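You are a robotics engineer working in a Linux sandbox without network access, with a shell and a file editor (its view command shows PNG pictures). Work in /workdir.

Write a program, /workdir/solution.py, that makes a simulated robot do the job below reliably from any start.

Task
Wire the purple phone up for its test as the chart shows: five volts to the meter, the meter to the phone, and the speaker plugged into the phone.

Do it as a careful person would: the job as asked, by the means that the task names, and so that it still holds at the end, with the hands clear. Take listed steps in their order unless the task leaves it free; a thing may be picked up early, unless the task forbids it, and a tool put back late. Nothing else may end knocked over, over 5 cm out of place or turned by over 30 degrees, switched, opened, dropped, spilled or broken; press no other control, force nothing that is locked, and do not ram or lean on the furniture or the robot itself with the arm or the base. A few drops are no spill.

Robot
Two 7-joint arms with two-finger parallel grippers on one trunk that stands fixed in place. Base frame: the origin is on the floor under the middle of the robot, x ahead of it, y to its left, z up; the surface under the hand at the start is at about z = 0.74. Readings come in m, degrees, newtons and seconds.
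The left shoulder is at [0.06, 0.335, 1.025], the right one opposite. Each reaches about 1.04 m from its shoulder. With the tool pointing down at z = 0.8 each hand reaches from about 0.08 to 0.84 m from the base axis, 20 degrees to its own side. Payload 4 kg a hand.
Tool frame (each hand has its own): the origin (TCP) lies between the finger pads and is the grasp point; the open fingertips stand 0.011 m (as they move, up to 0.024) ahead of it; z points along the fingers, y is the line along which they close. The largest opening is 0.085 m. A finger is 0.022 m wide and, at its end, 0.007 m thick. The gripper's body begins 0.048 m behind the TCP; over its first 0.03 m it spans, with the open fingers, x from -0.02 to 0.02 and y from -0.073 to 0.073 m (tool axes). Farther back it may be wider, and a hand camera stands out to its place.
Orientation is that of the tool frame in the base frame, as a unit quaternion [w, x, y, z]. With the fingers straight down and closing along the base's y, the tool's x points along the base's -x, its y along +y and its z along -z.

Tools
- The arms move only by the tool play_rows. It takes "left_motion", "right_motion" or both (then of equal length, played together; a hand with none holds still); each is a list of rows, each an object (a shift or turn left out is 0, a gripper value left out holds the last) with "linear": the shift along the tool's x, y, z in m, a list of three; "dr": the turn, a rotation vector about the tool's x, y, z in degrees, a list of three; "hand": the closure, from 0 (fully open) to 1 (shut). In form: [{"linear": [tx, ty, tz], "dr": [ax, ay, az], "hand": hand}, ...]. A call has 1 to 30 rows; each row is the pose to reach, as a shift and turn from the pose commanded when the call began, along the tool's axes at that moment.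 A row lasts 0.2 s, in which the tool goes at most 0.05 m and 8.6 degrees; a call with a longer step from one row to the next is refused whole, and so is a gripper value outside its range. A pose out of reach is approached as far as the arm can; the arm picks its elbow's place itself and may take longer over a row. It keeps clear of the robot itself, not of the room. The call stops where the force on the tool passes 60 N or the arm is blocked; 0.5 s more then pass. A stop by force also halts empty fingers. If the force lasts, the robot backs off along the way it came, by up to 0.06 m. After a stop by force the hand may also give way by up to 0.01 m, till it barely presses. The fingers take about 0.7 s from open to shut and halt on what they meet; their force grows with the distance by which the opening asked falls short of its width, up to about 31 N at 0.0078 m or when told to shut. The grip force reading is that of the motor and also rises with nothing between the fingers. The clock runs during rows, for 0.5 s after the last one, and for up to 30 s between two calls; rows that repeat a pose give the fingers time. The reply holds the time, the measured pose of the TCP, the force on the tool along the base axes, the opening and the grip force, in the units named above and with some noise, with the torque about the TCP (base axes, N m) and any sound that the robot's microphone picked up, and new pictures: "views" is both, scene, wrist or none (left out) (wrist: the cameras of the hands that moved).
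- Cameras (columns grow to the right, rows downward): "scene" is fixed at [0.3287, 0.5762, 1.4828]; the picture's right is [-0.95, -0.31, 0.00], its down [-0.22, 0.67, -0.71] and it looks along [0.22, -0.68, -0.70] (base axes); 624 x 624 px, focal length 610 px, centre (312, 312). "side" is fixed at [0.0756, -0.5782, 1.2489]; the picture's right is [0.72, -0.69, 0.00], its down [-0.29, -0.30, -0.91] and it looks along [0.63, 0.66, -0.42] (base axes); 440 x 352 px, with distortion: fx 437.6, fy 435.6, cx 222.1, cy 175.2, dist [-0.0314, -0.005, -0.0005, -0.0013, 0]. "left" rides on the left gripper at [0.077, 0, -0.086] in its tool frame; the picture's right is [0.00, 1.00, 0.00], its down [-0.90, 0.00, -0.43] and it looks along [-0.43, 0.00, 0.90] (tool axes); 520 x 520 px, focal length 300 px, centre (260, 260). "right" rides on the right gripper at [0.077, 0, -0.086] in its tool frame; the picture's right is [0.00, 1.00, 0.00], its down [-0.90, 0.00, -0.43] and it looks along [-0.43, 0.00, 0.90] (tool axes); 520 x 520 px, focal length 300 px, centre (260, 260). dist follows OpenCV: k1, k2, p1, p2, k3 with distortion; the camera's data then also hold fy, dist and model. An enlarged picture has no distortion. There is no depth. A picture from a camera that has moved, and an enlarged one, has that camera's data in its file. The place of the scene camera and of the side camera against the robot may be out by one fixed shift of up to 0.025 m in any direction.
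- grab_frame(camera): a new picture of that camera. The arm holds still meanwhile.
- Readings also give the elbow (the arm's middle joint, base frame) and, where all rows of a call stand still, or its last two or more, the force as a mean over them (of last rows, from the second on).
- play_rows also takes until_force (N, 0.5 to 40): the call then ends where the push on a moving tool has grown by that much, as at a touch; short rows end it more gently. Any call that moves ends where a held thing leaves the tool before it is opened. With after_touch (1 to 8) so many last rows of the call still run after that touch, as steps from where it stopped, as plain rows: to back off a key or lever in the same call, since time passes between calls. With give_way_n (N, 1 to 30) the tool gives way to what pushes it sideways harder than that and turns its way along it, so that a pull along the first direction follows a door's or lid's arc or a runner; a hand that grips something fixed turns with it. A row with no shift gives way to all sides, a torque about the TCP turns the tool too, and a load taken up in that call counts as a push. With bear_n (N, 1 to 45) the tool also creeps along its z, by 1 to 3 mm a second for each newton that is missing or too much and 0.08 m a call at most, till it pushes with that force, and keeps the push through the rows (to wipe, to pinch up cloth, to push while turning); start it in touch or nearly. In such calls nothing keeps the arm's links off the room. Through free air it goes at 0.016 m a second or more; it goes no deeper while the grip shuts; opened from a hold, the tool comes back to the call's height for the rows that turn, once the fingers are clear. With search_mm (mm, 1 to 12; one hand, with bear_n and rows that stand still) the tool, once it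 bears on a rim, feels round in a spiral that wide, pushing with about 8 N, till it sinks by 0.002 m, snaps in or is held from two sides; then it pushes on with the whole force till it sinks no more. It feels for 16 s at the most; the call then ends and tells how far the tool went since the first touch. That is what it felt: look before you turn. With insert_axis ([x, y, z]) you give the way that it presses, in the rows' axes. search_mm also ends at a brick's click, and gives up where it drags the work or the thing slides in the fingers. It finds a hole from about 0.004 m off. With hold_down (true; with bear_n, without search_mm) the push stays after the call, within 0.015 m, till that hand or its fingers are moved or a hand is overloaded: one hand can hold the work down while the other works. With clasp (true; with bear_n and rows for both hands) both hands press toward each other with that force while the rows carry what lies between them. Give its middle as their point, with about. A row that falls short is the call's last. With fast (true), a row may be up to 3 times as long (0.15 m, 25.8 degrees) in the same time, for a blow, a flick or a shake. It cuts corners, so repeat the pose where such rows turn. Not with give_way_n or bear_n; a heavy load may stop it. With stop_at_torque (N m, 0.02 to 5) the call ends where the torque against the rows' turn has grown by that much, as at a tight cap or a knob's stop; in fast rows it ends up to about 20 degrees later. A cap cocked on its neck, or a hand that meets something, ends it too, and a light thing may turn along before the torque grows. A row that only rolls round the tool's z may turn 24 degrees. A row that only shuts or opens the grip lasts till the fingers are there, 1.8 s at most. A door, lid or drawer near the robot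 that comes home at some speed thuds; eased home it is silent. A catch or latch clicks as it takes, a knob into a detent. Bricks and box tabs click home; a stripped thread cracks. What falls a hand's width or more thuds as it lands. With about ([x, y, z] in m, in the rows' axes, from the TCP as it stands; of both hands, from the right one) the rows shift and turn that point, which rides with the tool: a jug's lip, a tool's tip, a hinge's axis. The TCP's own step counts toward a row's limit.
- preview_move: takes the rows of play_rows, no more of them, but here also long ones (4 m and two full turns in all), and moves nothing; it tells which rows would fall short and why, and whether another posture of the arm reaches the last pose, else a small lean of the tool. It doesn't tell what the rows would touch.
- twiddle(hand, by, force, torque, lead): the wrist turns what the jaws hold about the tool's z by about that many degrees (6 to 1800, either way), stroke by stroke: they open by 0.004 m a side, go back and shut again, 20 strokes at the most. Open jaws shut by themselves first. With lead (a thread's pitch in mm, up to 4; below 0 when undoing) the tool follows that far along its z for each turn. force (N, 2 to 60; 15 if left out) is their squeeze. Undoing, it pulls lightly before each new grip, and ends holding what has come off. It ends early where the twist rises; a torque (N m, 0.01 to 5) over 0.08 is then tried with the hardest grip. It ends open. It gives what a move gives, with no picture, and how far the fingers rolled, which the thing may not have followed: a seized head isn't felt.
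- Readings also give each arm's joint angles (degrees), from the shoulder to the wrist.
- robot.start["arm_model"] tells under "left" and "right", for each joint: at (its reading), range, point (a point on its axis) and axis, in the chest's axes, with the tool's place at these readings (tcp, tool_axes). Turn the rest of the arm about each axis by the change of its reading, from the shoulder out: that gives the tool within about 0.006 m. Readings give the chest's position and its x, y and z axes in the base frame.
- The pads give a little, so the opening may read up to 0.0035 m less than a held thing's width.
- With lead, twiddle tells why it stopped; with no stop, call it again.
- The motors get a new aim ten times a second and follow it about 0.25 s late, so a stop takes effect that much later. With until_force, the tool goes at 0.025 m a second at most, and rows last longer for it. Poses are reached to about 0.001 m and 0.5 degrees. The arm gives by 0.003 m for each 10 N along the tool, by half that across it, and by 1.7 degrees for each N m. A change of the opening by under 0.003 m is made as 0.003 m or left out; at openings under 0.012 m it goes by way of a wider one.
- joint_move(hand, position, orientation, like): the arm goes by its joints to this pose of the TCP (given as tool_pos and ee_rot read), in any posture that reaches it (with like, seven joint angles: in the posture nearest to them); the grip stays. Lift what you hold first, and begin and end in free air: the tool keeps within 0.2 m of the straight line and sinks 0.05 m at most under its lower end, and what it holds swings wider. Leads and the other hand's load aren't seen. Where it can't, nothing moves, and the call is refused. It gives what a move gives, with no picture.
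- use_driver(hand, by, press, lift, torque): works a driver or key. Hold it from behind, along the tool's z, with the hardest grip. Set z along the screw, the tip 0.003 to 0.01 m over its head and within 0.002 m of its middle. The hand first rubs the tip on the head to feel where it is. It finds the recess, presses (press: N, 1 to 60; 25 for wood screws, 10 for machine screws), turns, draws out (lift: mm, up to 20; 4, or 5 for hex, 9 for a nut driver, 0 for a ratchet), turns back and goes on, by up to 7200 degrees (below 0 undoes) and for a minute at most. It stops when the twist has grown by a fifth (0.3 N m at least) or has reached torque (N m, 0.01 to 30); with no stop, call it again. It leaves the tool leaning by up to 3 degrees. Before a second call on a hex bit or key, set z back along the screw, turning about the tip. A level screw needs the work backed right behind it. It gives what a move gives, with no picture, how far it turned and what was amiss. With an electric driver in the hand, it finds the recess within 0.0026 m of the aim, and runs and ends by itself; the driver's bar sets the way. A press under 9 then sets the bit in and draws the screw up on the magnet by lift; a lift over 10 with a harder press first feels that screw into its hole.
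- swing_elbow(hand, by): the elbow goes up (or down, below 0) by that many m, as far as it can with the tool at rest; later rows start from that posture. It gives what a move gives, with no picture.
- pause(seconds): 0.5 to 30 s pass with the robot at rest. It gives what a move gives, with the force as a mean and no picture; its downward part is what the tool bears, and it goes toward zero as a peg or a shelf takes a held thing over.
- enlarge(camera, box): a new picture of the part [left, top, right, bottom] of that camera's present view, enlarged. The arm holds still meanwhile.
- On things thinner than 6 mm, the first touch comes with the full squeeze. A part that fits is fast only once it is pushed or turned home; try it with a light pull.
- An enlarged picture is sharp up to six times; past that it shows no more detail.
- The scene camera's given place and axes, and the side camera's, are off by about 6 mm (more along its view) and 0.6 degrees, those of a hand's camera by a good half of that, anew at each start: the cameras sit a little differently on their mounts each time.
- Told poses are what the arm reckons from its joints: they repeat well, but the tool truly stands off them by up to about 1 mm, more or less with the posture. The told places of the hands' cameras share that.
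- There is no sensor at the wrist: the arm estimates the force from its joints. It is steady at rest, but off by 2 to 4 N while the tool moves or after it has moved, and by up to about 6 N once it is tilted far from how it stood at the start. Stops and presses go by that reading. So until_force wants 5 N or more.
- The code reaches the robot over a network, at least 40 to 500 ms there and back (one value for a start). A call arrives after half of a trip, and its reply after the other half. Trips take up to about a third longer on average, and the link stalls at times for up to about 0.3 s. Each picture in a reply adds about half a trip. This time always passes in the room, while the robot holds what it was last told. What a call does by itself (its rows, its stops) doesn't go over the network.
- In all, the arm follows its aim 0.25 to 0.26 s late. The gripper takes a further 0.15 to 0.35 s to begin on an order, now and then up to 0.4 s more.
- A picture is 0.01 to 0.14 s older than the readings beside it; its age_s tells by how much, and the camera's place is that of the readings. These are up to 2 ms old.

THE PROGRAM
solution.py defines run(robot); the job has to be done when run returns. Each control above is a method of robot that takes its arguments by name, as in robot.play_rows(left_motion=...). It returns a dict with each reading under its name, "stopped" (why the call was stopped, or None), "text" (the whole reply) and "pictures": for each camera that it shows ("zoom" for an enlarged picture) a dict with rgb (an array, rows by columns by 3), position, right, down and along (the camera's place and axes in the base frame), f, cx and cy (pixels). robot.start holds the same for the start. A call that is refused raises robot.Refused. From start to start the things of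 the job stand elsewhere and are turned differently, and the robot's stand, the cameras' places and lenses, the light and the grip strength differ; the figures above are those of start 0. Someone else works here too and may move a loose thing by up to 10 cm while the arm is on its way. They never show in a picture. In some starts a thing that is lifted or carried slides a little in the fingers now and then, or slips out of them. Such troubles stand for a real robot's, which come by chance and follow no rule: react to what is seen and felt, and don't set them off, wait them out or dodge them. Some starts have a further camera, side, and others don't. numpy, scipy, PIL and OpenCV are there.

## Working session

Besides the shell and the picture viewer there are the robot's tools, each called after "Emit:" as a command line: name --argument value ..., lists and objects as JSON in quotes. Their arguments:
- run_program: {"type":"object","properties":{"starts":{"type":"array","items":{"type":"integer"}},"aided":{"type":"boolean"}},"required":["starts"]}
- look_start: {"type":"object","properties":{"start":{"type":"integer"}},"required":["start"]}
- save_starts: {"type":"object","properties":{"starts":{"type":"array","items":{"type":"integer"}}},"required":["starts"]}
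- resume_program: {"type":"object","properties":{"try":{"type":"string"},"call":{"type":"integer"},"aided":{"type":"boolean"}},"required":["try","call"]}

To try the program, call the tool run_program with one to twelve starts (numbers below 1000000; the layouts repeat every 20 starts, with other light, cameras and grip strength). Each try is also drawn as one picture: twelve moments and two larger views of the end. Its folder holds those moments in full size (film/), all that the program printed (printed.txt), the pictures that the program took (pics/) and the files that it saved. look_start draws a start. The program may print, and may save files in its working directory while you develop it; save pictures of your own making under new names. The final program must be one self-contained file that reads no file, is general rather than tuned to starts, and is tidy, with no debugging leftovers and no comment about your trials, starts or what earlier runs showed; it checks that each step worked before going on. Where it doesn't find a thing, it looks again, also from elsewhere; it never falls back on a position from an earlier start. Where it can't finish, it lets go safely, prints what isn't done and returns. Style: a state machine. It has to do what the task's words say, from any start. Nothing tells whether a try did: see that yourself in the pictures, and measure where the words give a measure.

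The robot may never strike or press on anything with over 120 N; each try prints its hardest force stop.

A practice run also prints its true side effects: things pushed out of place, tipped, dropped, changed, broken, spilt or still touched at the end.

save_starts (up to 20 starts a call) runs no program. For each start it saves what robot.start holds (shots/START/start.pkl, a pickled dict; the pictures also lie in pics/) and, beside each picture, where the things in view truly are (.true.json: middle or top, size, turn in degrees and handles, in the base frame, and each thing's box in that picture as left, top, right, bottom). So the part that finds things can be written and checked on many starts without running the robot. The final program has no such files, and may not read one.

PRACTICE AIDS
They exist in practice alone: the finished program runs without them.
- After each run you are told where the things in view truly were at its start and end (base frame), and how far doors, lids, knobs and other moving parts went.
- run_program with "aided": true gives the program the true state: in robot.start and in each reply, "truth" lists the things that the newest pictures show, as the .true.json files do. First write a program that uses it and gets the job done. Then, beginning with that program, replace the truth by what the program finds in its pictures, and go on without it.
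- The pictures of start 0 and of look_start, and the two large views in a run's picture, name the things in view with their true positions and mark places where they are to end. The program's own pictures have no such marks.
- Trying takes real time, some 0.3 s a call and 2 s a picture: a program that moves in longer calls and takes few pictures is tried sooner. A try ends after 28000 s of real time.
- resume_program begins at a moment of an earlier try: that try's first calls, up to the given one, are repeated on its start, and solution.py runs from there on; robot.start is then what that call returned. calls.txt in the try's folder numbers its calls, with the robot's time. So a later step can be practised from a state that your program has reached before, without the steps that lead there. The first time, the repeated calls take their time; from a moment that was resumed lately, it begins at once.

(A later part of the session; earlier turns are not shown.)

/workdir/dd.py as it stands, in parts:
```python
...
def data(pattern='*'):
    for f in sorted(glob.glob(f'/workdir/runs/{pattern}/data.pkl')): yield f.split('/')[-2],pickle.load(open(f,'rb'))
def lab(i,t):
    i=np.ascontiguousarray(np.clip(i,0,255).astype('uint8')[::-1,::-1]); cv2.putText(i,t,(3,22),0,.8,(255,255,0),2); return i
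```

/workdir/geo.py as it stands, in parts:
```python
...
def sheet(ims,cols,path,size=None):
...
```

View /workdir/v/a.png

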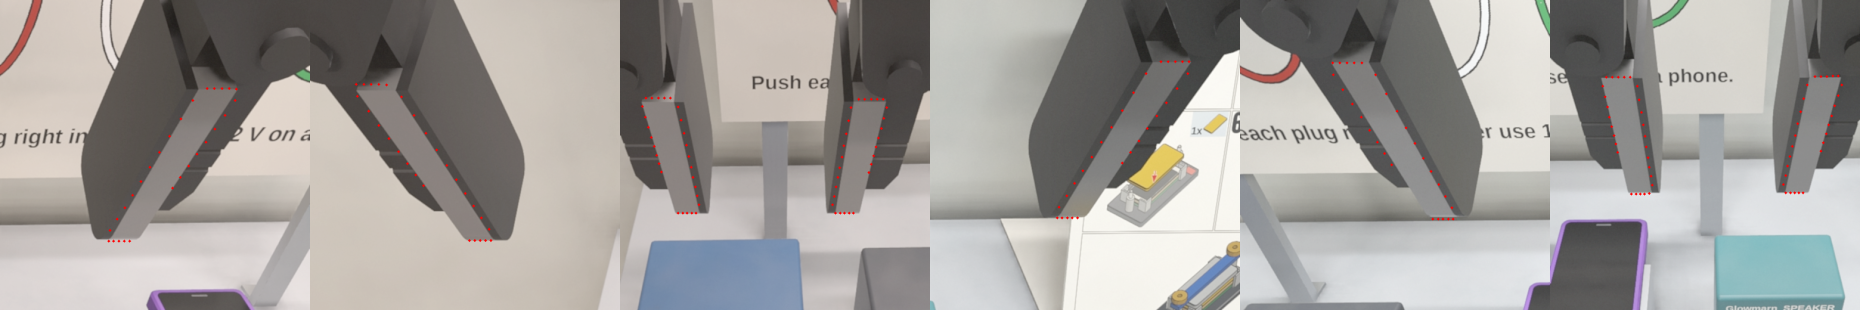

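```bash
cd /workdir && ls && wc -l parts/*.py && cat parts/a_base.py parts/b_arm.py
```

```text
all.py
base.py
dd.py
dev.py
exp1.py
geo.py
mk.sh
parts
pics
runs
shots
show.py
solution.py
start0
t_cal.py
v
  189 parts/a_base.py
  116 parts/b_arm.py
   39 parts/c_colour.py
   95 parts/d_calib.py
  439 total
"""Wires the purple phone up for its test: 5 V -> meter IN, meter OUT -> phone USB, speaker -> jack."""
import itertools
from dataclasses import dataclass

import cv2
import numpy as np
from scipy import ndimage
from scipy.optimize import least_squares
from scipy.spatial.transform import Rotation as Rot

MM = 0.001
UP = np.array([0.0, 0.0, 1.0])
NOMINAL_TABLE = 0.74


class Trouble(Exception):
    """A step did not work out; the message says what was seen or felt."""


# ---------------------------------------------------------------- geometry

def heading(yaw):
    return np.array([np.cos(np.radians(yaw)), np.sin(np.radians(yaw)), 0.0])


def yaw_of(v):
    return float(np.degrees(np.arctan2(v[1], v[0])))


def wrap(angle):
    return (angle + 180.0) % 360.0 - 180.0


def unit(v):
    return v / np.linalg.norm(v, axis=-1, keepdims=True)


def turn(yaw, pitch=0.0, roll=0.0):
    return Rot.from_euler("ZYX", [yaw, pitch, roll], degrees=True).as_matrix()


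def angle_between(a, b):
    return float(np.degrees(Rot.from_matrix(a.T @ b).magnitude()))


def tool_turn(yaw, tilt):
    """Fingers down and leaning their tips ahead by tilt, with the camera trailing."""
    return turn(yaw) @ turn(0.0, 180.0 - tilt)


def grid(*axes):
    return np.stack(np.meshgrid(*axes, indexing="ij"), -1)


@dataclass
class Pose:
    p: np.ndarray
    R: np.ndarray

    def __matmul__(self, other):
        return Pose(self.p + self.R @ other.p, self.R @ other.R)

    def inverse(self):
        return Pose(-self.R.T @ self.p, self.R.T)

    def out(self, points):
        return np.asarray(points) @ self.R.T + self.p

    def into(self, points):
        return (np.asarray(points) - self.p) @ self.R

    def shifted(self, shift):
        return Pose(self.p + shift, self.R)

    def nudged(self, step):
        """The pose after a shift (mm) and a turn (degrees) along its own axes."""
        step = np.asarray(step, float)
        return self @ Pose(step[:3] * MM, Rot.from_rotvec(step[3:], degrees=True).as_matrix())

    def towards(self, other, share):
        way = Rot.from_matrix(self.R.T @ other.R).as_rotvec()
        return Pose(self.p + share * (other.p - self.p), self.R @ Rot.from_rotvec(share * way).as_matrix())

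    @property
    def yaw(self):
        return yaw_of(self.R[:, 0])


class View:
    """A picture with its camera."""

    def __init__(self, picture, correction=None):
        axes = np.column_stack([picture["right"], picture["down"], picture["along"]])
        self.told = Pose(np.array(picture["position"], float), Rot.from_matrix(axes).as_matrix())
        self.pose = self.told @ correction if correction else self.told
        self.f = float(picture["f"])
        self.centre = np.array([picture["cx"], picture["cy"]]) - 0.5
        self.rgb = np.asarray(picture["rgb"], np.float32)

    def project(self, points):
        local = self.pose.into(points)
        return self.centre + self.f * local[..., :2] / np.maximum(local[..., 2:], 1e-3)

    def ray(self, pixel):
        flat = (np.asarray(pixel, float) - self.centre) / self.f
        return unit(np.concatenate([flat, np.ones_like(flat[..., :1])], -1) @ self.pose.R.T)

    def at_height(self, pixel, z):
        ray = self.ray(pixel)
        return self.pose.p + ray * (z - self.pose.p[2]) / np.minimum(ray[..., 2:], -1e-3)

    def scale(self, point):
        """Pixels to the metre at that point."""
        return self.f / self.pose.into(point)[2]


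def sample(image, pixels, outside=0.0):
    """Interpolated values of a one-channel image at an array of (column, row) places."""
    return ndimage.map_coordinates(image, [pixels[..., 1], pixels[..., 0]], order=1, cval=outside)


def blur(image, sigma):
    return cv2.GaussianBlur(image, (0, 0), sigma)


def triangulate(views, pixels):
    """The point nearest to the rays, and its largest distance from them."""
    across = [np.eye(3) - np.outer(r, r) for r in (v.ray(p) for v, p in zip(views, pixels))]
    point = np.linalg.solve(sum(across), sum(a @ v.pose.p for a, v in zip(across, views)))
    return point, max(np.linalg.norm(a @ (point - v.pose.p)) for a, v in zip(across, views))


# ---------------------------------------------------------------- the arms

class Kinematics:
    """One arm's joints, for choosing postures that stay clear of their limits."""

    def __init__(self, start, name):
        model = start["arm_model"][name]
        chest = Pose(np.array(start["chest position"]), np.array(start["chest axes"]).T)
        self.side = 1.0 if name == "left" else -1.0
        self.zero = np.array(model["at"])
        self.limits = np.array(model["range"])
        self.points = chest.out(model["point"])
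        self.axes = unit(np.array(model["axis"]) @ chest.R.T)
        self.tool = Pose(chest.out(model["tcp"]),
                         Rot.from_matrix(chest.R @ np.array(model["tool_axes"]).T).as_matrix())

    def forward(self, joints):
        turns = Rot.from_rotvec(self.axes * (joints - self.zero)[:, None], degrees=True).as_matrix()
        link, points, axes = Pose(np.zeros(3), np.eye(3)), [], []
        for point, axis, rotation in zip(self.points, self.axes, turns):
            points.append(link.out(point))
            axes.append(link.R @ axis)
            link = link @ Pose(point - rotation @ point, rotation)
        return link @ self.tool, np.array(points), np.array(axes)

    def swivel(self, points):
        """How far the elbow is swung outward from the top, in degrees, with its two directions."""
        reach = unit(points[5] - points[1])
        top = unit(UP - reach * reach[2])
        outward = np.cross(top, reach) * self.side
        elbow = points[3] - points[1]
        return np.degrees(np.arctan2(elbow @ outward, elbow @ top)), top, outward

    def solve(self, pose, swivel):
        """Joint angles for that pose and elbow swivel, or None where it is out of reach."""
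        joints = np.array([0.0, 50.0, -55.0, 90.0, 55.0, 55.0, 130.0])
        bearing = yaw_of(pose.p - self.points[1])
        joints[0] = -self.side * bearing - 25.0
        joints[6] += self.side * (bearing - yaw_of(np.cross(pose.R[:, 1], UP)))
        for _ in range(40):
            tool, points, axes = self.forward(joints)
            now, top, outward = self.swivel(points)
            error = np.r_[(pose.p - tool.p) * 4, Rot.from_matrix(pose.R @ tool.R.T).as_rotvec(),
                          np.radians(swivel - now) * 0.3]
            if np.abs(error).max() < 0.004:
                return wrap(joints)
            sideways = outward * np.cos(np.radians(now)) - top * np.sin(np.radians(now))
            elbow = np.cross(axes, points[3] - points) * (np.arange(7) < 3)[:, None]
            wrist = np.cross(axes, points[5] - points) * (np.arange(7) < 5)[:, None]
            jacobian = np.vstack([np.cross(axes, tool.p - points).T * 4, axes.T, (elbow - 0.6 * wrist) @ sideways * 1.3])
            step = jacobian.T @ np.linalg.solve(jacobian @ jacobian.T + 1e-3 * np.eye(7), error)
            joints = joints + np.degrees(step) / max(1.0, np.abs(step).max() / 0.4)
        return None

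    def margin(self, joints):
        """Degrees left to the nearest limit; a nearly straight elbow counts as one."""
        return min((joints - self.limits[:, 0]).min(), (self.limits[:, 1] - joints).min(), joints[3] - 18.0)


class Link:
    """The robot with its newest readings."""

    def __init__(self, robot):
        self.robot = robot
        self.reply = robot.start

    def call(self, control, **arguments):
        try:
            reply = getattr(self.robot, control)(**arguments)
        except self.robot.Refused as refusal:
            raise Trouble(f"{control} was refused: {refusal}") from refusal
        if "left_tool_pos" in reply:
            self.reply = reply
        return reply


class Arm:
    """One arm with its gripper and its camera."""

    FULL_OPENING = 0.085
    PICTURE = 520

    def __init__(self, link, name):
        self.link, self.name = link, name
        self.model = Kinematics(link.robot.start, name)
        self.told_mount = self.pose.inverse() @ View(link.robot.start["pictures"][name]).told
        self.mount = self.told_mount

    def reading(self, what):
        return self.link.reply[f"{self.name}_{what}"]

    @property
    def pose(self):
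        w, x, y, z = self.reading("ee_rot")
        return Pose(np.array(self.reading("tool_pos"), float), Rot.from_quat([x, y, z, w]).as_matrix())

    @property
    def joints(self):
        return np.array(self.reading("joint angles"), float)

    @property
    def opening(self):
        return self.reading("gripper_width")

    def play(self, rows, **options):
        return self.link.call("play_rows", **{f"{self.name}_motion": rows}, **options)

    def rows_through(self, poses, step):
        """Rows from where the tool is through those poses, none longer than step."""
        start = last = self.pose
        rows = []
        for pose in poses:
            length = max(np.linalg.norm(pose.p - last.p) / step, angle_between(last.R, pose.R) / min(8.0, 400 * step))
            count = int(length) + 1
            for share in np.arange(1, count + 1) / count:
                row = start.inverse() @ last.towards(pose, share)
                rows.append({"linear": row.p.tolist(), "dr": Rot.from_matrix(row.R).as_rotvec(degrees=True).tolist()})
            last = pose
        return rows

    def move(self, *poses, step=0.045, opening=None):
        """Moves through the poses in straight lines, and checks that the last one was reached."""
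        rows = self.rows_through(poses, step)
        if len(rows) > 30:
            stages = [[pose] for pose in poses] if len(poses) > 1 else [[self.pose.towards(poses[0], 0.5)], poses]
            for stage in stages:
                self.move(*stage, step=step, opening=opening)
            return
        if opening is not None:
            rows[0]["hand"] = self.closure(opening)
        reply = self.play(rows)
        if reply["stopped"]:
            raise Trouble(f"the {self.name} arm {reply['stopped']}")
        if np.linalg.norm(self.pose.p - poses[-1].p) > 6 * MM or angle_between(self.pose.R, poses[-1].R) > 3:
            raise Trouble(f"the {self.name} arm fell short of its aim")

    def settle(self, pose):
        """Takes out what is left between the tool and that pose."""
        for _ in range(2):
            if np.linalg.norm(self.pose.p - pose.p) > 0.5 * MM or angle_between(self.pose.R, pose.R) > 0.6:
                self.move(pose)

    def closure(self, opening):
        return float(np.clip(1.0 - opening / self.FULL_OPENING, 0.0, 1.0))

    def grip(self, opening):
        self.play([{"hand": self.closure(opening)}] * 2)

    def take_posture(self, pose, joints):
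        x, y, z, w = Rot.from_matrix(pose.R).as_quat()
        self.link.call("joint_move", hand=self.name, position=pose.p.tolist(),
                       orientation=[w, x, y, z], like=joints.tolist())

    def view(self, picture):
        return View(picture, self.told_mount.inverse() @ self.mount)

    def look(self, point=None, span=None):
        """A picture: the whole view, or enlarged to span metres round a point."""
        if point is None:
            return self.view(self.link.call("grab_frame", camera=self.name)["pictures"][self.name])
        local = (self.pose @ self.mount).into(point)
        focal = self.link.robot.start["pictures"][self.name]["f"]
        size = int(np.clip(focal * span / local[2], self.PICTURE / 6 + 1, self.PICTURE - 2))
        corner = self.PICTURE / 2 + focal * local[:2] / local[2] - size / 2
        left, top = (int(c) for c in np.clip(corner, 0, self.PICTURE - size))
        reply = self.link.call("enlarge", camera=self.name, box=[left, top, left + size, top + size])
        return self.view(reply["pictures"]["zoom"])

    def aim(self, point, yaw, tilt, distance, below=0.0):
        """The tool pose from which the camera sees that point, below degrees to the free side of its axis."""
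        camera = Pose(np.zeros(3), tool_turn(yaw, tilt)) @ self.mount
        sight = camera.R @ [0.0, -np.sin(np.radians(below)), np.cos(np.radians(below))]
        return Pose(point - distance * sight - camera.p, tool_turn(yaw, tilt))
```

```bash
cd /workdir && cat parts/c_colour.py parts/d_calib.py t_cal.py dd.py dev.py mk.sh exp1.py
```

```text
# ---------------------------------------------------------------- colours

HUES = {"red": 0, "green": 128, "teal": 184, "blue": 214, "purple": 272}


def bench_colour(view):
    """The colour of the bare bench: the commonest light, nearly grey one in view."""
    pixels = view.rgb[::4, ::4].reshape(-1, 3)
    light = pixels.mean(1)
    grey = (np.ptp(pixels, axis=1) < 0.25 * light) & (light > 0.6 * np.percentile(light, 90))
    return np.median(pixels[grey] if grey.sum() > 50 else pixels, axis=0)


def hue_mask(view, colour, cast):
    """Where the picture, freed of the camera's colour cast, has that colour."""
    hue, saturation, value = cv2.split(cv2.cvtColor(blur(view.rgb, 1.0) / cast * cast.mean(), cv2.COLOR_RGB2HSV))
    return (np.abs(wrap(hue - HUES[colour])) < 15) & (saturation > 0.3) & (saturation * value > 18)


def find_device(views, colour, height):
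    """Roughly where the middle of the device of that colour is, or None."""
    best, most = None, 0.0
    for view in views:
        mask = hue_mask(view, colour, bench_colour(view)).astype(np.uint8)
        count, labels = cv2.connectedComponents(cv2.dilate(mask, np.ones((5, 5), np.uint8)))
        for label in range(1, count):
            outline = cv2.convexHull(np.argwhere((labels == label) & (mask > 0))[:, ::-1].astype(np.int32))
            moments = cv2.moments(outline)
            if moments["m00"] < 100:
                continue
            middle = view.at_height(np.array([moments["m10"], moments["m01"]]) / moments["m00"], height)
            area = moments["m00"] / view.scale(middle) ** 2
            cut = outline.min() < 2 or outline.max() > len(mask) - 3
            weight = area * view.scale(middle) ** 0.5 * (0.3 if cut else 1.0)
            if 0.3 < middle[0] < 1.0 and abs(middle[1]) < 0.55 and 0.002 < area < 0.04 and weight > most:
                best, most = middle, weight
    return best


# ---------------------------------------------------------------- edges

def edge_profiles(image, pixels, normals, reach, breadth):
    """The image's slope along each normal, averaged over breadth pixels to both sides."""
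    steps = np.arange(-np.ceil(reach) - 1, np.ceil(reach) + 2)
    tangents = normals[:, ::-1] * [1, -1]
    places = (pixels[:, None, None] + steps[None, :, None, None] * normals[:, None, None]
              + np.linspace(-breadth, breadth, 5)[None, None, :, None] * tangents[:, None, None])
    values = sample(image, places, np.nan).mean(2)
    return steps[1:-1], np.nan_to_num(values[:, 2:] - values[:, :-2]) / 2


def peaks(steps, profiles):
    """Place, to a fraction of a step, and height of each profile's highest point."""
    rows = np.arange(len(profiles))
    best = profiles[:, 1:-1].argmax(1) + 1
    before, top, after = (profiles[rows, best + k] for k in (-1, 0, 1))
    fraction = np.clip((after - before) / (2 * np.maximum(2 * top - before - after, 1e-9)), -0.5, 0.5)
    return steps[best] + fraction * (steps[1] - steps[0]), top


# ---------------------------------------------------------------- the camera's place on the hand

PAD_HALF_WIDTH = 11 * MM
PAD_LENGTH = 37.5 * MM
PAD_FACE = (1.25 * MM, 6.9 * MM)
PAD_TOP = 0.0
PAD_END = 0.0


def fingertip(opening):
    """How far the fingertips stand ahead of the TCP at that opening."""
    return -0.0327 + np.sqrt(0.05715 ** 2 - (opening / 2 - 0.0055) ** 2)


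def pad_edges(opening, side):
    """Points on the edges of a pad's light flank, points a step outward of them, and which edges must darken."""
    tip = fingertip(opening)
    inner, outer = (side * (opening / 2 + y) for y in PAD_FACE)
    edges = []
    for z in np.linspace(tip - PAD_LENGTH + 2 * MM, tip - 5 * MM, 10):
        edges.append(([PAD_HALF_WIDTH, inner, z], [0, -side, 0], [0, 0, 1], True))
    for z in np.linspace(tip - PAD_LENGTH + 2 * MM, tip - 17 * MM, 8):
        edges.append(([PAD_HALF_WIDTH, outer, z], [0, side, 0], [0, 0, 1], True))
    for y in np.linspace(inner, outer, 7)[1:-1]:
        edges.append(([PAD_HALF_WIDTH, y, tip - PAD_LENGTH + PAD_TOP], [0, 0, -1], [0, 1, 0], False))
        edges.append(([PAD_HALF_WIDTH, y, tip - 1.5 * MM + PAD_END], [0, 0, 1], [0, 1, 0], False))
    return [np.array(column) for column in zip(*edges)]


def fit_mount(shots, told):
    """The camera's true place in the tool frame, from (view, opening, sides) pictures of the pads."""
    parts = []
    for view, opening, sides in shots:
        image = np.log(blur(view.rgb.mean(2), 1.5) + 12)
        edges = [np.concatenate(column) for column in zip(*(pad_edges(opening, side) for side in sides))]
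        parts.append((view, image, *edges))

    def outline(view, mount, points, outward, along):
        view.pose = mount
        pixels = view.project(points)
        normals = unit(view.project(points + along * MM) - pixels)[:, ::-1] * [1, -1]
        return pixels, normals * np.sign(((view.project(points + outward * MM) - pixels) * normals).sum(1))[:, None]

    def solve(found):
        def residuals(step):
            mount = told.nudged(step)
            misses = [((outline(part[0], mount, *part[2:5])[0] - pixels) * normals).sum(1) * weights
                      for part, (pixels, normals, weights) in zip(parts, found)]
            return np.concatenate(misses + [step[:3] / 4.0, step[3:] / 0.3])
        fit = least_squares(residuals, np.zeros(6), loss="soft_l1", f_scale=1.0)
        return told.nudged(fit.x), np.median(np.abs(fit.fun[:-6]))

    found = []
    for view, image, points, outward, along, darkens in parts:
        pixels, normals = outline(view, told, points, outward, along)
        slope = np.stack(np.gradient(blur(image, 2.0))[::-1], -1)
        shifts = grid(*[np.arange(-1, 1, 0.02) * view.scale(points[0]) * 9 * MM] * 2).reshape(-1, 1, 2)
        falls = -sum(sample(slope[..., k], pixels + shifts) * normals[:, k] for k in (0, 1))
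        score = np.minimum(np.where(darkens, falls, np.abs(falls)), 0.04).sum(1)
        found.append((pixels + shifts[score.argmax(), 0], normals, np.full(len(pixels), 0.3)))
    mount, miss = solve(found)
    for reach in (10, 5, 3):
        found = []
        for view, image, points, outward, along, darkens in parts:
            pixels, normals = outline(view, mount, points, outward, along)
            steps, slopes = edge_profiles(image, pixels, normals, reach, 3.0)
            offsets, heights = peaks(steps, np.where(darkens[:, None], -slopes, np.abs(slopes)))
            found.append((pixels + offsets[:, None] * normals, normals, np.clip(heights / 0.03, 0, 1)))
        mount, miss = solve(found)
    DBG.append([((outline(part[0], mount, *part[2:5])[0] - pixels) * normals).sum(1)/part[0].scale(part[2][0])/MM for part, (pixels, normals, weights) in zip(parts, found)])
    return mount, miss
DBG=[]
from dd import *
import dev,time
print([round(fingertip(w)*1000,1) for w in (0,.011,.025,.085)])
def calib(D,h,which=(0,1,2)):
    told=Pose(*D[h+'_pad0']['mount'])
    sh=[(mkview(D[f'{h}_pad{s}']),.085 if s else D[f'{h}_pad0']['opening'],(s,) if s else (-1,1)) for s in (-1,1,0)]
    m,miss=fit_mount([sh[i] for i in which],told); d=told.inverse()@m
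    return m,miss,np.r_[m.p*1000,Rot.from_matrix(d.R).as_rotvec(degrees=True)],sh
if __name__=='__main__':
    M=[];ims=[]
    for n,D in data('00[78]*'):
        for h in ('left','right'):
            t=time.time(); m,miss,x,sh=calib(D,h); M.append(x); print(n,h,x.round(2),round(miss,2),D[h+'_pad0']['opening'],round(time.time()-t,1))
            if len(ims)<6:
              for v,w,sides in sh:
                im=(255*(v.rgb/255)**.6).astype('uint8'); v.pose=m
                for s in sides:
                    for u in v.project(pad_edges(w,s)[0]): cv2.circle(im,tuple(u.round().astype(int)),2,(255,0,0),-1)
                ims.append(im[::-1,::-1])
    M=np.array(M); print(M[::2].mean(0),M[1::2].mean(0),M.std(0))
    for k in range(3):
        r=np.array([d[k] for d in dev.DBG]).reshape(len(M),-1,28)
        for s in range(r.shape[1]): print(k,np.median(r[:,s],0).round(2), np.median(np.abs(r[:,s]-np.median(r[:,s],0))).round(3))
    sheet(ims,6,'v/a.png',310)
from dev import *
from geo import sheet
import pickle, glob
np.set_printoptions(suppress=True,precision=4,linewidth=170)
def mkview(d,corr=None):
    R=d['told'][1]; v=View(dict(rgb=d['rgb'],position=d['told'][0],right=R[:,0],down=R[:,1],along=R[:,2],f=d['f'],cx=d['centre'][0]+.5,cy=d['centre'][1]+.5),corr); return v
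def data(pattern='*'):
    for f in sorted(glob.glob(f'/workdir/runs/{pattern}/data.pkl')): yield f.split('/')[-2],pickle.load(open(f,'rb'))
def lab(i,t):
    i=np.ascontiguousarray(np.clip(i,0,255).astype('uint8')[::-1,::-1]); cv2.putText(i,t,(3,22),0,.8,(255,255,0),2); return i
import sys,glob
src=''.join(open(f).read() for f in sorted(glob.glob('/workdir/parts/*.py')))
exec(compile(src,'/workdir/all.py','exec')); open('/workdir/all.py','w').write(src)
#!/bin/bash
# mk.sh [extra files]: builds solution.py
cd /workdir; cat parts/*.py "$@" > solution.py

import pickle,builtins
LOG=open('log.txt','w')
def print(*a): builtins.print(*a,file=LOG,flush=True)
def run(robot):
    link=Link(robot); L,R=Arm(link,'left'),Arm(link,'right'); D={}
    def keep(tag,arm,v):
        D[tag]=dict(arm=arm.name,rgb=v.rgb.astype(np.uint8),told=(v.told.p,v.told.R),f=v.f,centre=v.centre,tool=(arm.pose.p,arm.pose.R),opening=arm.opening,truth=link.reply.get('truth'),mount=(arm.told_mount.p,arm.told_mount.R)); return v
    def things(arm):
        return robot.grab_frame(camera=arm.name)['truth']
    try:
        views=[]
        for a,y in ((L,.19),(R,-.15)):
            P=Pose(np.array([.42,y,1.05]),tool_turn(0,20)); a.take_posture(P,a.model.solve(P,45))
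        T={}
        for a in (L,R):
            views.append(keep(a.name+'_over',a,a.look()))
            for t in link.reply['truth']: T[(t['name'],tuple(t['centre']))]=t
            for s in (-1,1): keep(f'{a.name}_pad{s}',a,a.look(a.pose.out([.008,s*.046,-.008]),.05))
            a.grip(.025); keep(f'{a.name}_pad0',a,a.look(a.pose.out([.011,0,.004]),.058)); a.grip(.085)
        sup,pho,spk=(find_device(views,c,.785) for c in ('blue','purple','teal')); print(sup,pho,spk)
        yaw=yaw_of(sup-spk)-90; n=heading(yaw); l=heading(yaw+90); print(yaw)
        fs,fp=sup-n*.03,pho-n*.062; fm=fs+.46*(fp-fs)
        park={L:Pose(np.array([.36,.36,1.05]),tool_turn(-10,10)),R:Pose(np.array([.36,-.36,1.05]),tool_turn(10,10))}
        L.move(park[L])
        for a,name,F in ((R,'phone',fp),(L,'meter',fm),(L,'supply',fs)):
            if name=='meter': R.move(park[R])
            F[2]=.783
            for k,(dy,dist,span) in enumerate(((20,.2,.15),(-20,.2,.15))):
                a.move(a.aim(F,yaw+dy,22,dist)); keep(f'{name}_{k}',a,a.look(F,span)); D[f'{name}_{k}']['F']=F; D[f'{name}_{k}']['yaw']=yaw
            a.move(a.aim(F,yaw,25,.165)); keep(f'{name}_2',a,a.look(F,.1))
        a=L
        for name,a in (('narrow white plug',R),('green jack plug',R),('wide white plug',L),('red barrel plug',L)):
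            o=L if a is R else R
            o.move(o.pose.shifted(UP*(1.0-o.pose.p[2])),park[o])
            t=min((t for t in T.values() if t['name']==name),key=lambda t:t['centre'][0]); c=np.array(t['centre']); py=t['yaw']+90
            a.move(a.pose.shifted(UP*(.93-a.pose.p[2])))
            for k,dy in enumerate((15,-15)):
                a.move(a.aim(c,np.clip(py,-20,15)+dy,10,.24,8),opening=.085); keep(f'{name}_{k}',a,a.look(c,.12))
        t=min((t for t in things(a) if t['name']==name),key=lambda t:np.linalg.norm(t['centre']-c)); print('moved',np.array(t['centre'])-c); c=np.array(t['centre']); py=t['yaw']+90
        Rt=tool_turn(py,10); corner=c-heading(py)*.0138; corner[2]=.741; G=Pose(corner-Rt@[.011,0,.0245],Rt)
        a.move(G.shifted(UP*.03),opening=.022); a.settle(G.shifted(UP*.03)); keep('hover',a,a.look(c,.06))
        a.move(G); a.grip(0); print('w',a.opening,a.reading('gripper_force'))
        for k,d in enumerate(([0,0,0],[0,0,.04],[-.03,0,.04],[-.03,-.05,.04],[-.03,.05,.04],[-.06,0,.06],[-.03,0,.04],[-.03,0,.04])):
            try: a.move(G.shifted(np.array(d)))
            except Trouble as e: print(e)
            keep(f'held_{k}',a,a.look(a.pose.out([0,0,.02]),.05))
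            t=min((t for t in link.reply['truth'] if t['name']==name),key=lambda t:np.linalg.norm(t['centre']-a.pose.p))
            print('held',k,link.reply['time_s'],(turn(py).T@(t['centre']-a.pose.p)*1000).round(1),t['yaw']+90-py,t['tilt'],a.opening,[l for l in link.reply['text'].split('\n') if 'heard' in l])
    finally:
        pickle.dump(D,open('data.pkl','wb'))
```

```bash
cd /workdir && ls runs; for r in runs/008_start5 runs/008_start7 runs/008_start18; do echo == $r; cat $r/log.txt | cut -c1-220 | tail -40; done
```

```text
002_start0
003_start0
004_start0
005_start0
007_start1
007_start8
008_start10
008_start11
008_start12
008_start13
008_start18
008_start2
008_start3
008_start4
008_start5
008_start6
008_start7
008_start9
== runs/008_start5
[0.64936163 0.23483387 0.785     ] [ 0.62664619 -0.04906459  0.785     ] [ 0.60870824 -0.1776348   0.785     ]
-5.62895711824055
moved [0. 0. 0.]
w 0.0112 34.0
held 0 69.7 [  6.6  -0.6 -21. ] 0.0 90 0.0112 []
held 1 70.6 [  6.7  -0.3 -21.3] 0.0 91 0.0112 []
held 2 71.5 [  6.9  -0.6 -21.4] 0.0 90 0.0112 []
held 3 72.8 [  7.1  -0.2 -21.4] 0.0 90 0.0108 []
held 4 74.1 [  6.6  -0.6 -20.9] 0.0 90 0.0108 []
held 5 75.3 [  7.4  -0.8 -21.3] 0.0 90 0.0108 []
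held 6 76.2 [  6.6  -0.7 -21.3] 0.0 90 0.0108 []
held 7 77.2 [  7.2  -0.1 -21. ] 0.0 91 0.0108 []
== runs/008_start7
[0.64759446 0.17186697 0.785     ] [ 0.72402406 -0.0926237   0.785     ] [ 0.73935033 -0.23359612  0.785     ]
12.751201397755963
moved [0. 0. 0.]
w 0.0109 44.9
held 0 83.0 [  7.5   0.1 -20.8] 0.0 90 0.0109 []
held 1 84.5 [  7.1  -0.7 -20.7] 0.0 90 0.0109 []
held 2 85.8 [  7.3   0.3 -21.4] 0.0 90 0.0109 []
held 3 87.3 [  7.3  -0.7 -21.3] 0.0 90 0.0109 []
held 4 89.0 [  7.7  -0.7 -21.6] 0.0 90 0.0109 []
held 5 90.5 [  7.6   0.3 -21. ] 0.0 90 0.0109 []
held 6 91.8 [  7.1   0.2 -20.7] 0.0 90 0.0109 []
held 7 93.1 [  7.8  -0.6 -21.1] 0.0 90 0.0109 []
== runs/008_start18
[0.52663095 0.22097911 0.785     ] [ 0.69860885 -0.00367103  0.785     ] [ 0.76356656 -0.12798829  0.785     ]
34.175015787539024
moved [0. 0. 0.]
w 0.0111 29.6
held 0 100.9 [  7.1   0.2 -20.3] 0.0 90 0.0108 []
held 1 103.6 [  7.3   0.5 -20.3] 0.0 90 0.0108 []
held 2 105.6 [  6.7   0.1 -21.2] 0.0 90 0.0108 []
held 3 107.8 [  7.1   0.6 -21.1] 0.0 90 0.0108 []
held 4 110.2 [  7.1   0.2 -20.4] 0.0 90 0.0108 []
held 5 112.3 [  7.1   0.4 -20.3] 0.0 90 0.0108 []
held 6 115.0 [  7.   -0.5 -21.2] 0.0 90 0.0108 []
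held 7 116.9 [  7.1  -0.4 -21.4] 0.0 90 0.0108 []
```

View /workdir/start0/pics/000_scene.png

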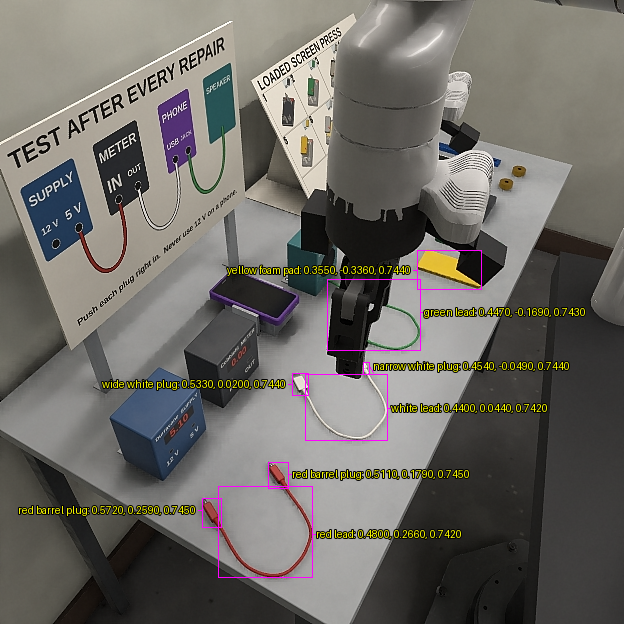

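```bash
cd /workdir && python t_cal.py; cat geo.py show.py
```

```text
[np.float64(24.2), np.float64(24.4), np.float64(24.0), np.float64(10.9)]
007_start1 left [ 72.83  -0.63 -87.5    1.19  -0.78  -0.09] 1.99 0.0248 0.3
007_start1 right [ 76.35   3.65 -86.84   1.62  -0.42   0.32] 1.52 0.0252 0.2
007_start8 left [ 70.97  -6.9  -87.24   5.11   2.11  -1.29] 0.34 0.0248 0.3
007_start8 right [ 74.54  -0.86 -86.06   0.77  -0.84   0.07] 2.1 0.0252 0.2
008_start10 left [ 71.72   2.79 -83.74   1.93  -0.9   -0.03] 1.67 0.0251 0.2
008_start10 right [ 76.91  -1.03 -81.76  -1.34  -0.23  -0.06] 1.93 0.0251 0.2
008_start11 left [ 76.     0.91 -89.08   1.6   -0.34  -0.18] 1.81 0.0252 0.2
008_start11 right [ 74.83  -2.32 -86.34   2.24  -0.05   0.34] 2.08 0.0256 0.2
008_start12 left [ 73.59   1.94 -88.6    1.93  -0.33  -0.02] 1.76 0.0252 0.2
008_start12 right [ 76.42  -0.21 -83.61   2.21  -0.27   0.23] 1.68 0.0256 0.2
008_start13 left [ 76.17   0.44 -88.65   0.82  -0.46  -0.14] 2.09 0.0253 0.2
008_start13 right [ 74.58   2.51 -86.3    2.19  -0.08  -0.06] 2.17 0.0248 0.2
008_start18 left [ 74.29   0.16 -90.63   1.12  -0.78  -0.04] 1.5 0.0252 0.2
008_start18 right [ 80.68   1.09 -87.23   0.63  -0.12   0.06] 2.09 0.0255 0.2
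008_start2 left [ 80.83   0.36 -89.11  -0.96  -0.42   0.12] 1.85 0.0244 0.2
008_start2 right [ 78.69  -2.8  -86.93   2.12  -0.49   0.31] 1.82 0.0248 0.2
008_start3 left [ 75.4    0.94 -88.18   1.25  -0.32  -0.04] 2.13 0.0248 0.2
008_start3 right [ 75.98  -1.19 -86.59  -0.05   0.5   -0.07] 1.57 0.0252 0.2
008_start4 left [ 79.94  -4.67 -82.17  -1.87   0.22  -0.6 ] 1.57 0.0252 0.2
008_start4 right [ 79.04  -1.12 -81.29   0.73  -0.12   0.01] 1.86 0.0252 0.2
008_start5 left [ 73.85   2.36 -88.82  -0.33   0.19  -0.69] 1.3 0.0253 0.2
008_start5 right [ 82.36   0.9  -86.82  -1.42  -0.04  -0.19] 1.56 0.0249 0.2
008_start6 left [ 74.99   0.68 -87.55   2.04  -0.59  -0.09] 2.12 0.0249 0.2
008_start6 right [ 73.5    1.58 -87.9    1.5    1.92   0.34] 1.83 0.0249 0.2
008_start7 left [ 71.38   1.27 -86.33   0.97   0.17   0.13] 2.22 0.0252 0.2
008_start7 right [ 78.6   -2.02 -80.96  -1.14   0.03  -0.08] 1.75 0.0252 0.2
008_start9 left [ 74.73   1.86 -87.79   1.5   -0.86   0.16] 1.76 0.0247 0.2
008_start9 right [ 78.89  -1.48 -87.54   0.19  -0.01   0.05] 1.94 0.0252 0.2
[ 74.7631   0.1079 -87.5288   1.1651  -0.2204  -0.1983] [ 77.2406  -0.2359 -85.4404   0.7318  -0.0156   0.0905] [2.9093 2.2556 2.4734 1.4455 0.6871 0.3319]
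0 [ 0.05  0.14  0.18  0.2   0.21  0.21  0.21  0.21  0.2   0.15  0.17  0.19  0.19  0.17  0.15  0.12  0.07  0.02  0.01  0.16  0.03  0.06  0.03  0.06  0.03  0.09 -0.01  0.13] 0.036
1 [ 0.16  0.19  0.19  0.2   0.2   0.19  0.18  0.17  0.16  0.16  0.18  0.19  0.19  0.19  0.17  0.15  0.15  0.12  0.    0.05 -0.03  0.02 -0.02  0.02  0.    0.03  0.03  0.02] 0.038
2 [0.2  0.21 0.22 0.23 0.24 0.24 0.24 0.24 0.24 0.24 0.25 0.24 0.22 0.2  0.17 0.14 0.12 0.1  0.15 0.04 0.08 0.02 0.14 0.01 0.17 0.02 0.15 0.02] 0.035
2 [ 0.25  0.25  0.25  0.24  0.23  0.23  0.22  0.22  0.21  0.2   0.19  0.2   0.2   0.18  0.18  0.16  0.17  0.16 -0.17 -0.02 -0.19 -0.04 -0.07 -0.04  0.03 -0.04  0.16 -0.01] 0.042
import numpy as np, json, pickle, cv2
from scipy.spatial.transform import Rotation as Rot
from PIL import Image
def load(path):
    p=json.load(open(path[:-4]+'.json'))
    for k in ('position','right','down','along'): p[k]=np.array(p[k])
    p['rgb']=np.array(Image.open(path).convert('RGB')); return p
def ray(p,u,v):
    d=p['along']+p['right']*(u-p['cx'])/p['f']+p['down']*(v-p['cy'])/p['f']; return d/np.linalg.norm(d)
def onz(p,u,v,z):
    d=ray(p,u,v); return p['position']+d*(z-p['position'][2])/d[2]
def proj(p,X):
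    d=np.asarray(X)-p['position']; a=d@p['along']
    return np.stack([p['cx']+p['f']*(d@p['right'])/a,p['cy']+p['f']*(d@p['down'])/a],-1)
def sheet(ims,cols,path,size=None):
    ims=[np.asarray(i) for i in ims]
    if size: ims=[cv2.resize(i,(size,int(size*i.shape[0]/i.shape[1])),interpolation=cv2.INTER_AREA) for i in ims]
    h=max(i.shape[0] for i in ims); w=max(i.shape[1] for i in ims)
    rows=(len(ims)+cols-1)//cols; W=np.zeros((rows*h,cols*w,3),np.uint8)
    for k,i in enumerate(ims):
        if i.ndim==2: i=np.dstack([i]*3)
        W[k//cols*h:k//cols*h+i.shape[0],k%cols*w:k%cols*w+i.shape[1]]=i
    Image.fromarray(W).save(path)
import sys,glob
from geo import *
# show.py run pattern cols [size] [indices]
f=sorted(glob.glob(f'runs/{sys.argv[1]}*/pics/*{sys.argv[2]}*.png'))
if len(sys.argv)>5: f=eval('f['+sys.argv[5]+']') if ':' in sys.argv[5] else [f[int(i)] for i in sys.argv[5].split(',')]
ims=[]
for x in f:
    i=load(x)['rgb']; i=np.ascontiguousarray(i if 'scene' in x or 'side' in x else i[::-1,::-1]); cv2.putText(i,x.split('/')[-1][:-4],(3,20),0,.7,(255,255,0),2); ims.append(i)
sheet(ims,int(sys.argv[3]),'v/a.png',int(sys.argv[4]) if len(sys.argv)>4 else None); print(len(f))
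```

```bash
cd /workdir && sed -i 's/PAD_FACE = (1.25 \* MM, 6.9 \* MM)/PAD_FACE = (1.45 * MM, 6.7 * MM)/' parts/d_calib.py && python t_cal.py | tail -36 && python - <<'E'
from dd import *
ims=[]
for n,D in data('007*'):
    for h in ('left','right'):
        for s in (-1,1,0): ims.append(lab(255*(D[f'{h}_pad{s}']['rgb']/255)**.6,n[4:]+h))
sheet(ims,6,'v/a.png',260)
E
```

```text
[np.float64(24.2), np.float64(24.4), np.float64(24.0), np.float64(10.9)]
007_start1 left [ 73.76  -2.23 -85.85   0.43   0.13   0.03] 0.96 0.0248 0.2
007_start1 right [ 77.07   2.32 -86.44   1.15   0.22   0.09] 1.29 0.0252 0.2
007_start8 left [ 81.07  -4.2  -89.55   1.77  -0.44  -0.53] 0.97 0.0248 0.2
007_start8 right [ 74.8   -1.9  -85.79   0.54  -0.36  -0.13] 0.65 0.0252 0.2
008_start10 left [ 71.38   1.23 -84.2    2.14  -0.05  -0.06] 1.63 0.0251 0.2
008_start10 right [ 75.93  -0.79 -82.32  -0.63  -0.33  -0.01] 0.67 0.0251 0.2
008_start11 left [ 76.23   0.8  -88.64   1.38  -0.32  -0.28] 0.99 0.0252 0.2
008_start11 right [ 75.17  -2.69 -85.68   1.93   0.21   0.48] 0.93 0.0256 0.2
008_start12 left [ 73.87   1.5  -88.37   1.71  -0.12  -0.1 ] 1.76 0.0252 0.2
008_start12 right [ 76.45  -0.27 -83.45   2.13  -0.25   0.22] 1.01 0.0256 0.2
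008_start13 left [ 76.49   0.09 -88.09   0.54  -0.27  -0.13] 0.67 0.0253 0.2
008_start13 right [ 74.91   2.42 -86.     1.9   -0.04  -0.07] 1.15 0.0248 0.2
008_start18 left [ 74.91  -1.25 -89.28   0.6    0.02   0.16] 0.5 0.0252 0.2
008_start18 right [ 80.77   0.86 -86.98   0.52  -0.02   0.02] 0.77 0.0255 0.2
008_start2 left [ 79.58   0.37 -90.69  -0.1   -0.43   0.09] 0.61 0.0244 0.2
008_start2 right [ 79.04  -3.61 -86.56   1.82  -0.12   0.15] 1.12 0.0248 0.2
008_start3 left [ 74.63   1.38 -89.33   1.78  -0.61  -0.23] 0.9 0.0248 0.2
008_start3 right [ 74.22  -0.25 -89.57   1.31  -0.06  -0.35] 0.99 0.0252 0.2
008_start4 left [ 78.13  -3.98 -83.45  -0.48  -0.06  -0.45] 0.79 0.0252 0.2
008_start4 right [ 77.15  -0.82 -82.72   2.24  -0.26   0.07] 1.56 0.0252 0.2
008_start5 left [ 74.08   3.12 -88.99  -0.49  -0.07  -0.27] 0.64 0.0253 0.2
008_start5 right [ 81.19   0.8  -87.9   -0.59   0.02  -0.17] 0.5 0.0249 0.2
008_start6 left [ 75.02   0.23 -87.38   1.96  -0.38  -0.16] 0.84 0.0249 0.2
008_start6 right [ 75.18   4.34 -87.07   0.06   0.45   0.34] 0.65 0.0249 0.2
008_start7 left [ 71.29   0.86 -86.36   1.01   0.36   0.07] 0.74 0.0252 0.2
008_start7 right [ 77.31  -2.02 -81.82  -0.17   0.04  -0.08] 0.75 0.0252 0.2
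008_start9 left [ 74.69   0.96 -87.68   1.47  -0.43   0.05] 0.97 0.0247 0.2
008_start9 right [ 79.07  -1.34 -87.7    0.16  -0.07   0.07] 0.73 0.0252 0.2
[ 75.3673  -0.0805 -87.7029   0.9804  -0.1915  -0.1295] [ 77.0187  -0.2101 -85.7149   0.882   -0.0412   0.0454] [2.5681 2.0699 2.338  0.9329 0.2489 0.2199]
0 [-0.11 -0.02  0.01  0.05  0.08  0.11  0.14  0.18  0.17  0.17  0.17  0.13  0.11  0.08  0.06  0.03 -0.01 -0.04  0.04  0.15  0.05  0.09  0.04  0.14  0.03  0.09  0.03  0.11] 0.042
1 [-0.02  0.02  0.04  0.06  0.07  0.09  0.1   0.12  0.14  0.15  0.16  0.11  0.08  0.07  0.06  0.02  0.   -0.02  0.01  0.03 -0.    0.02 -0.    0.02  0.    0.02  0.02  0.04] 0.038
2 [ 0.05  0.07  0.08  0.1   0.11  0.12  0.12  0.12  0.12  0.13  0.08  0.05  0.04  0.03  0.02 -0.01 -0.03 -0.05  0.14  0.06  0.06  0.06  0.13  0.06  0.14  0.06  0.12  0.06] 0.065
2 [ 0.08  0.07  0.08  0.08  0.07  0.07  0.07  0.08  0.08  0.08  0.05  0.06  0.04  0.03  0.02  0.02  0.02  0.02 -0.19  0.   -0.13 -0.01 -0.11  0.    0.09 -0.01  0.12 -0.  ] 0.054
```

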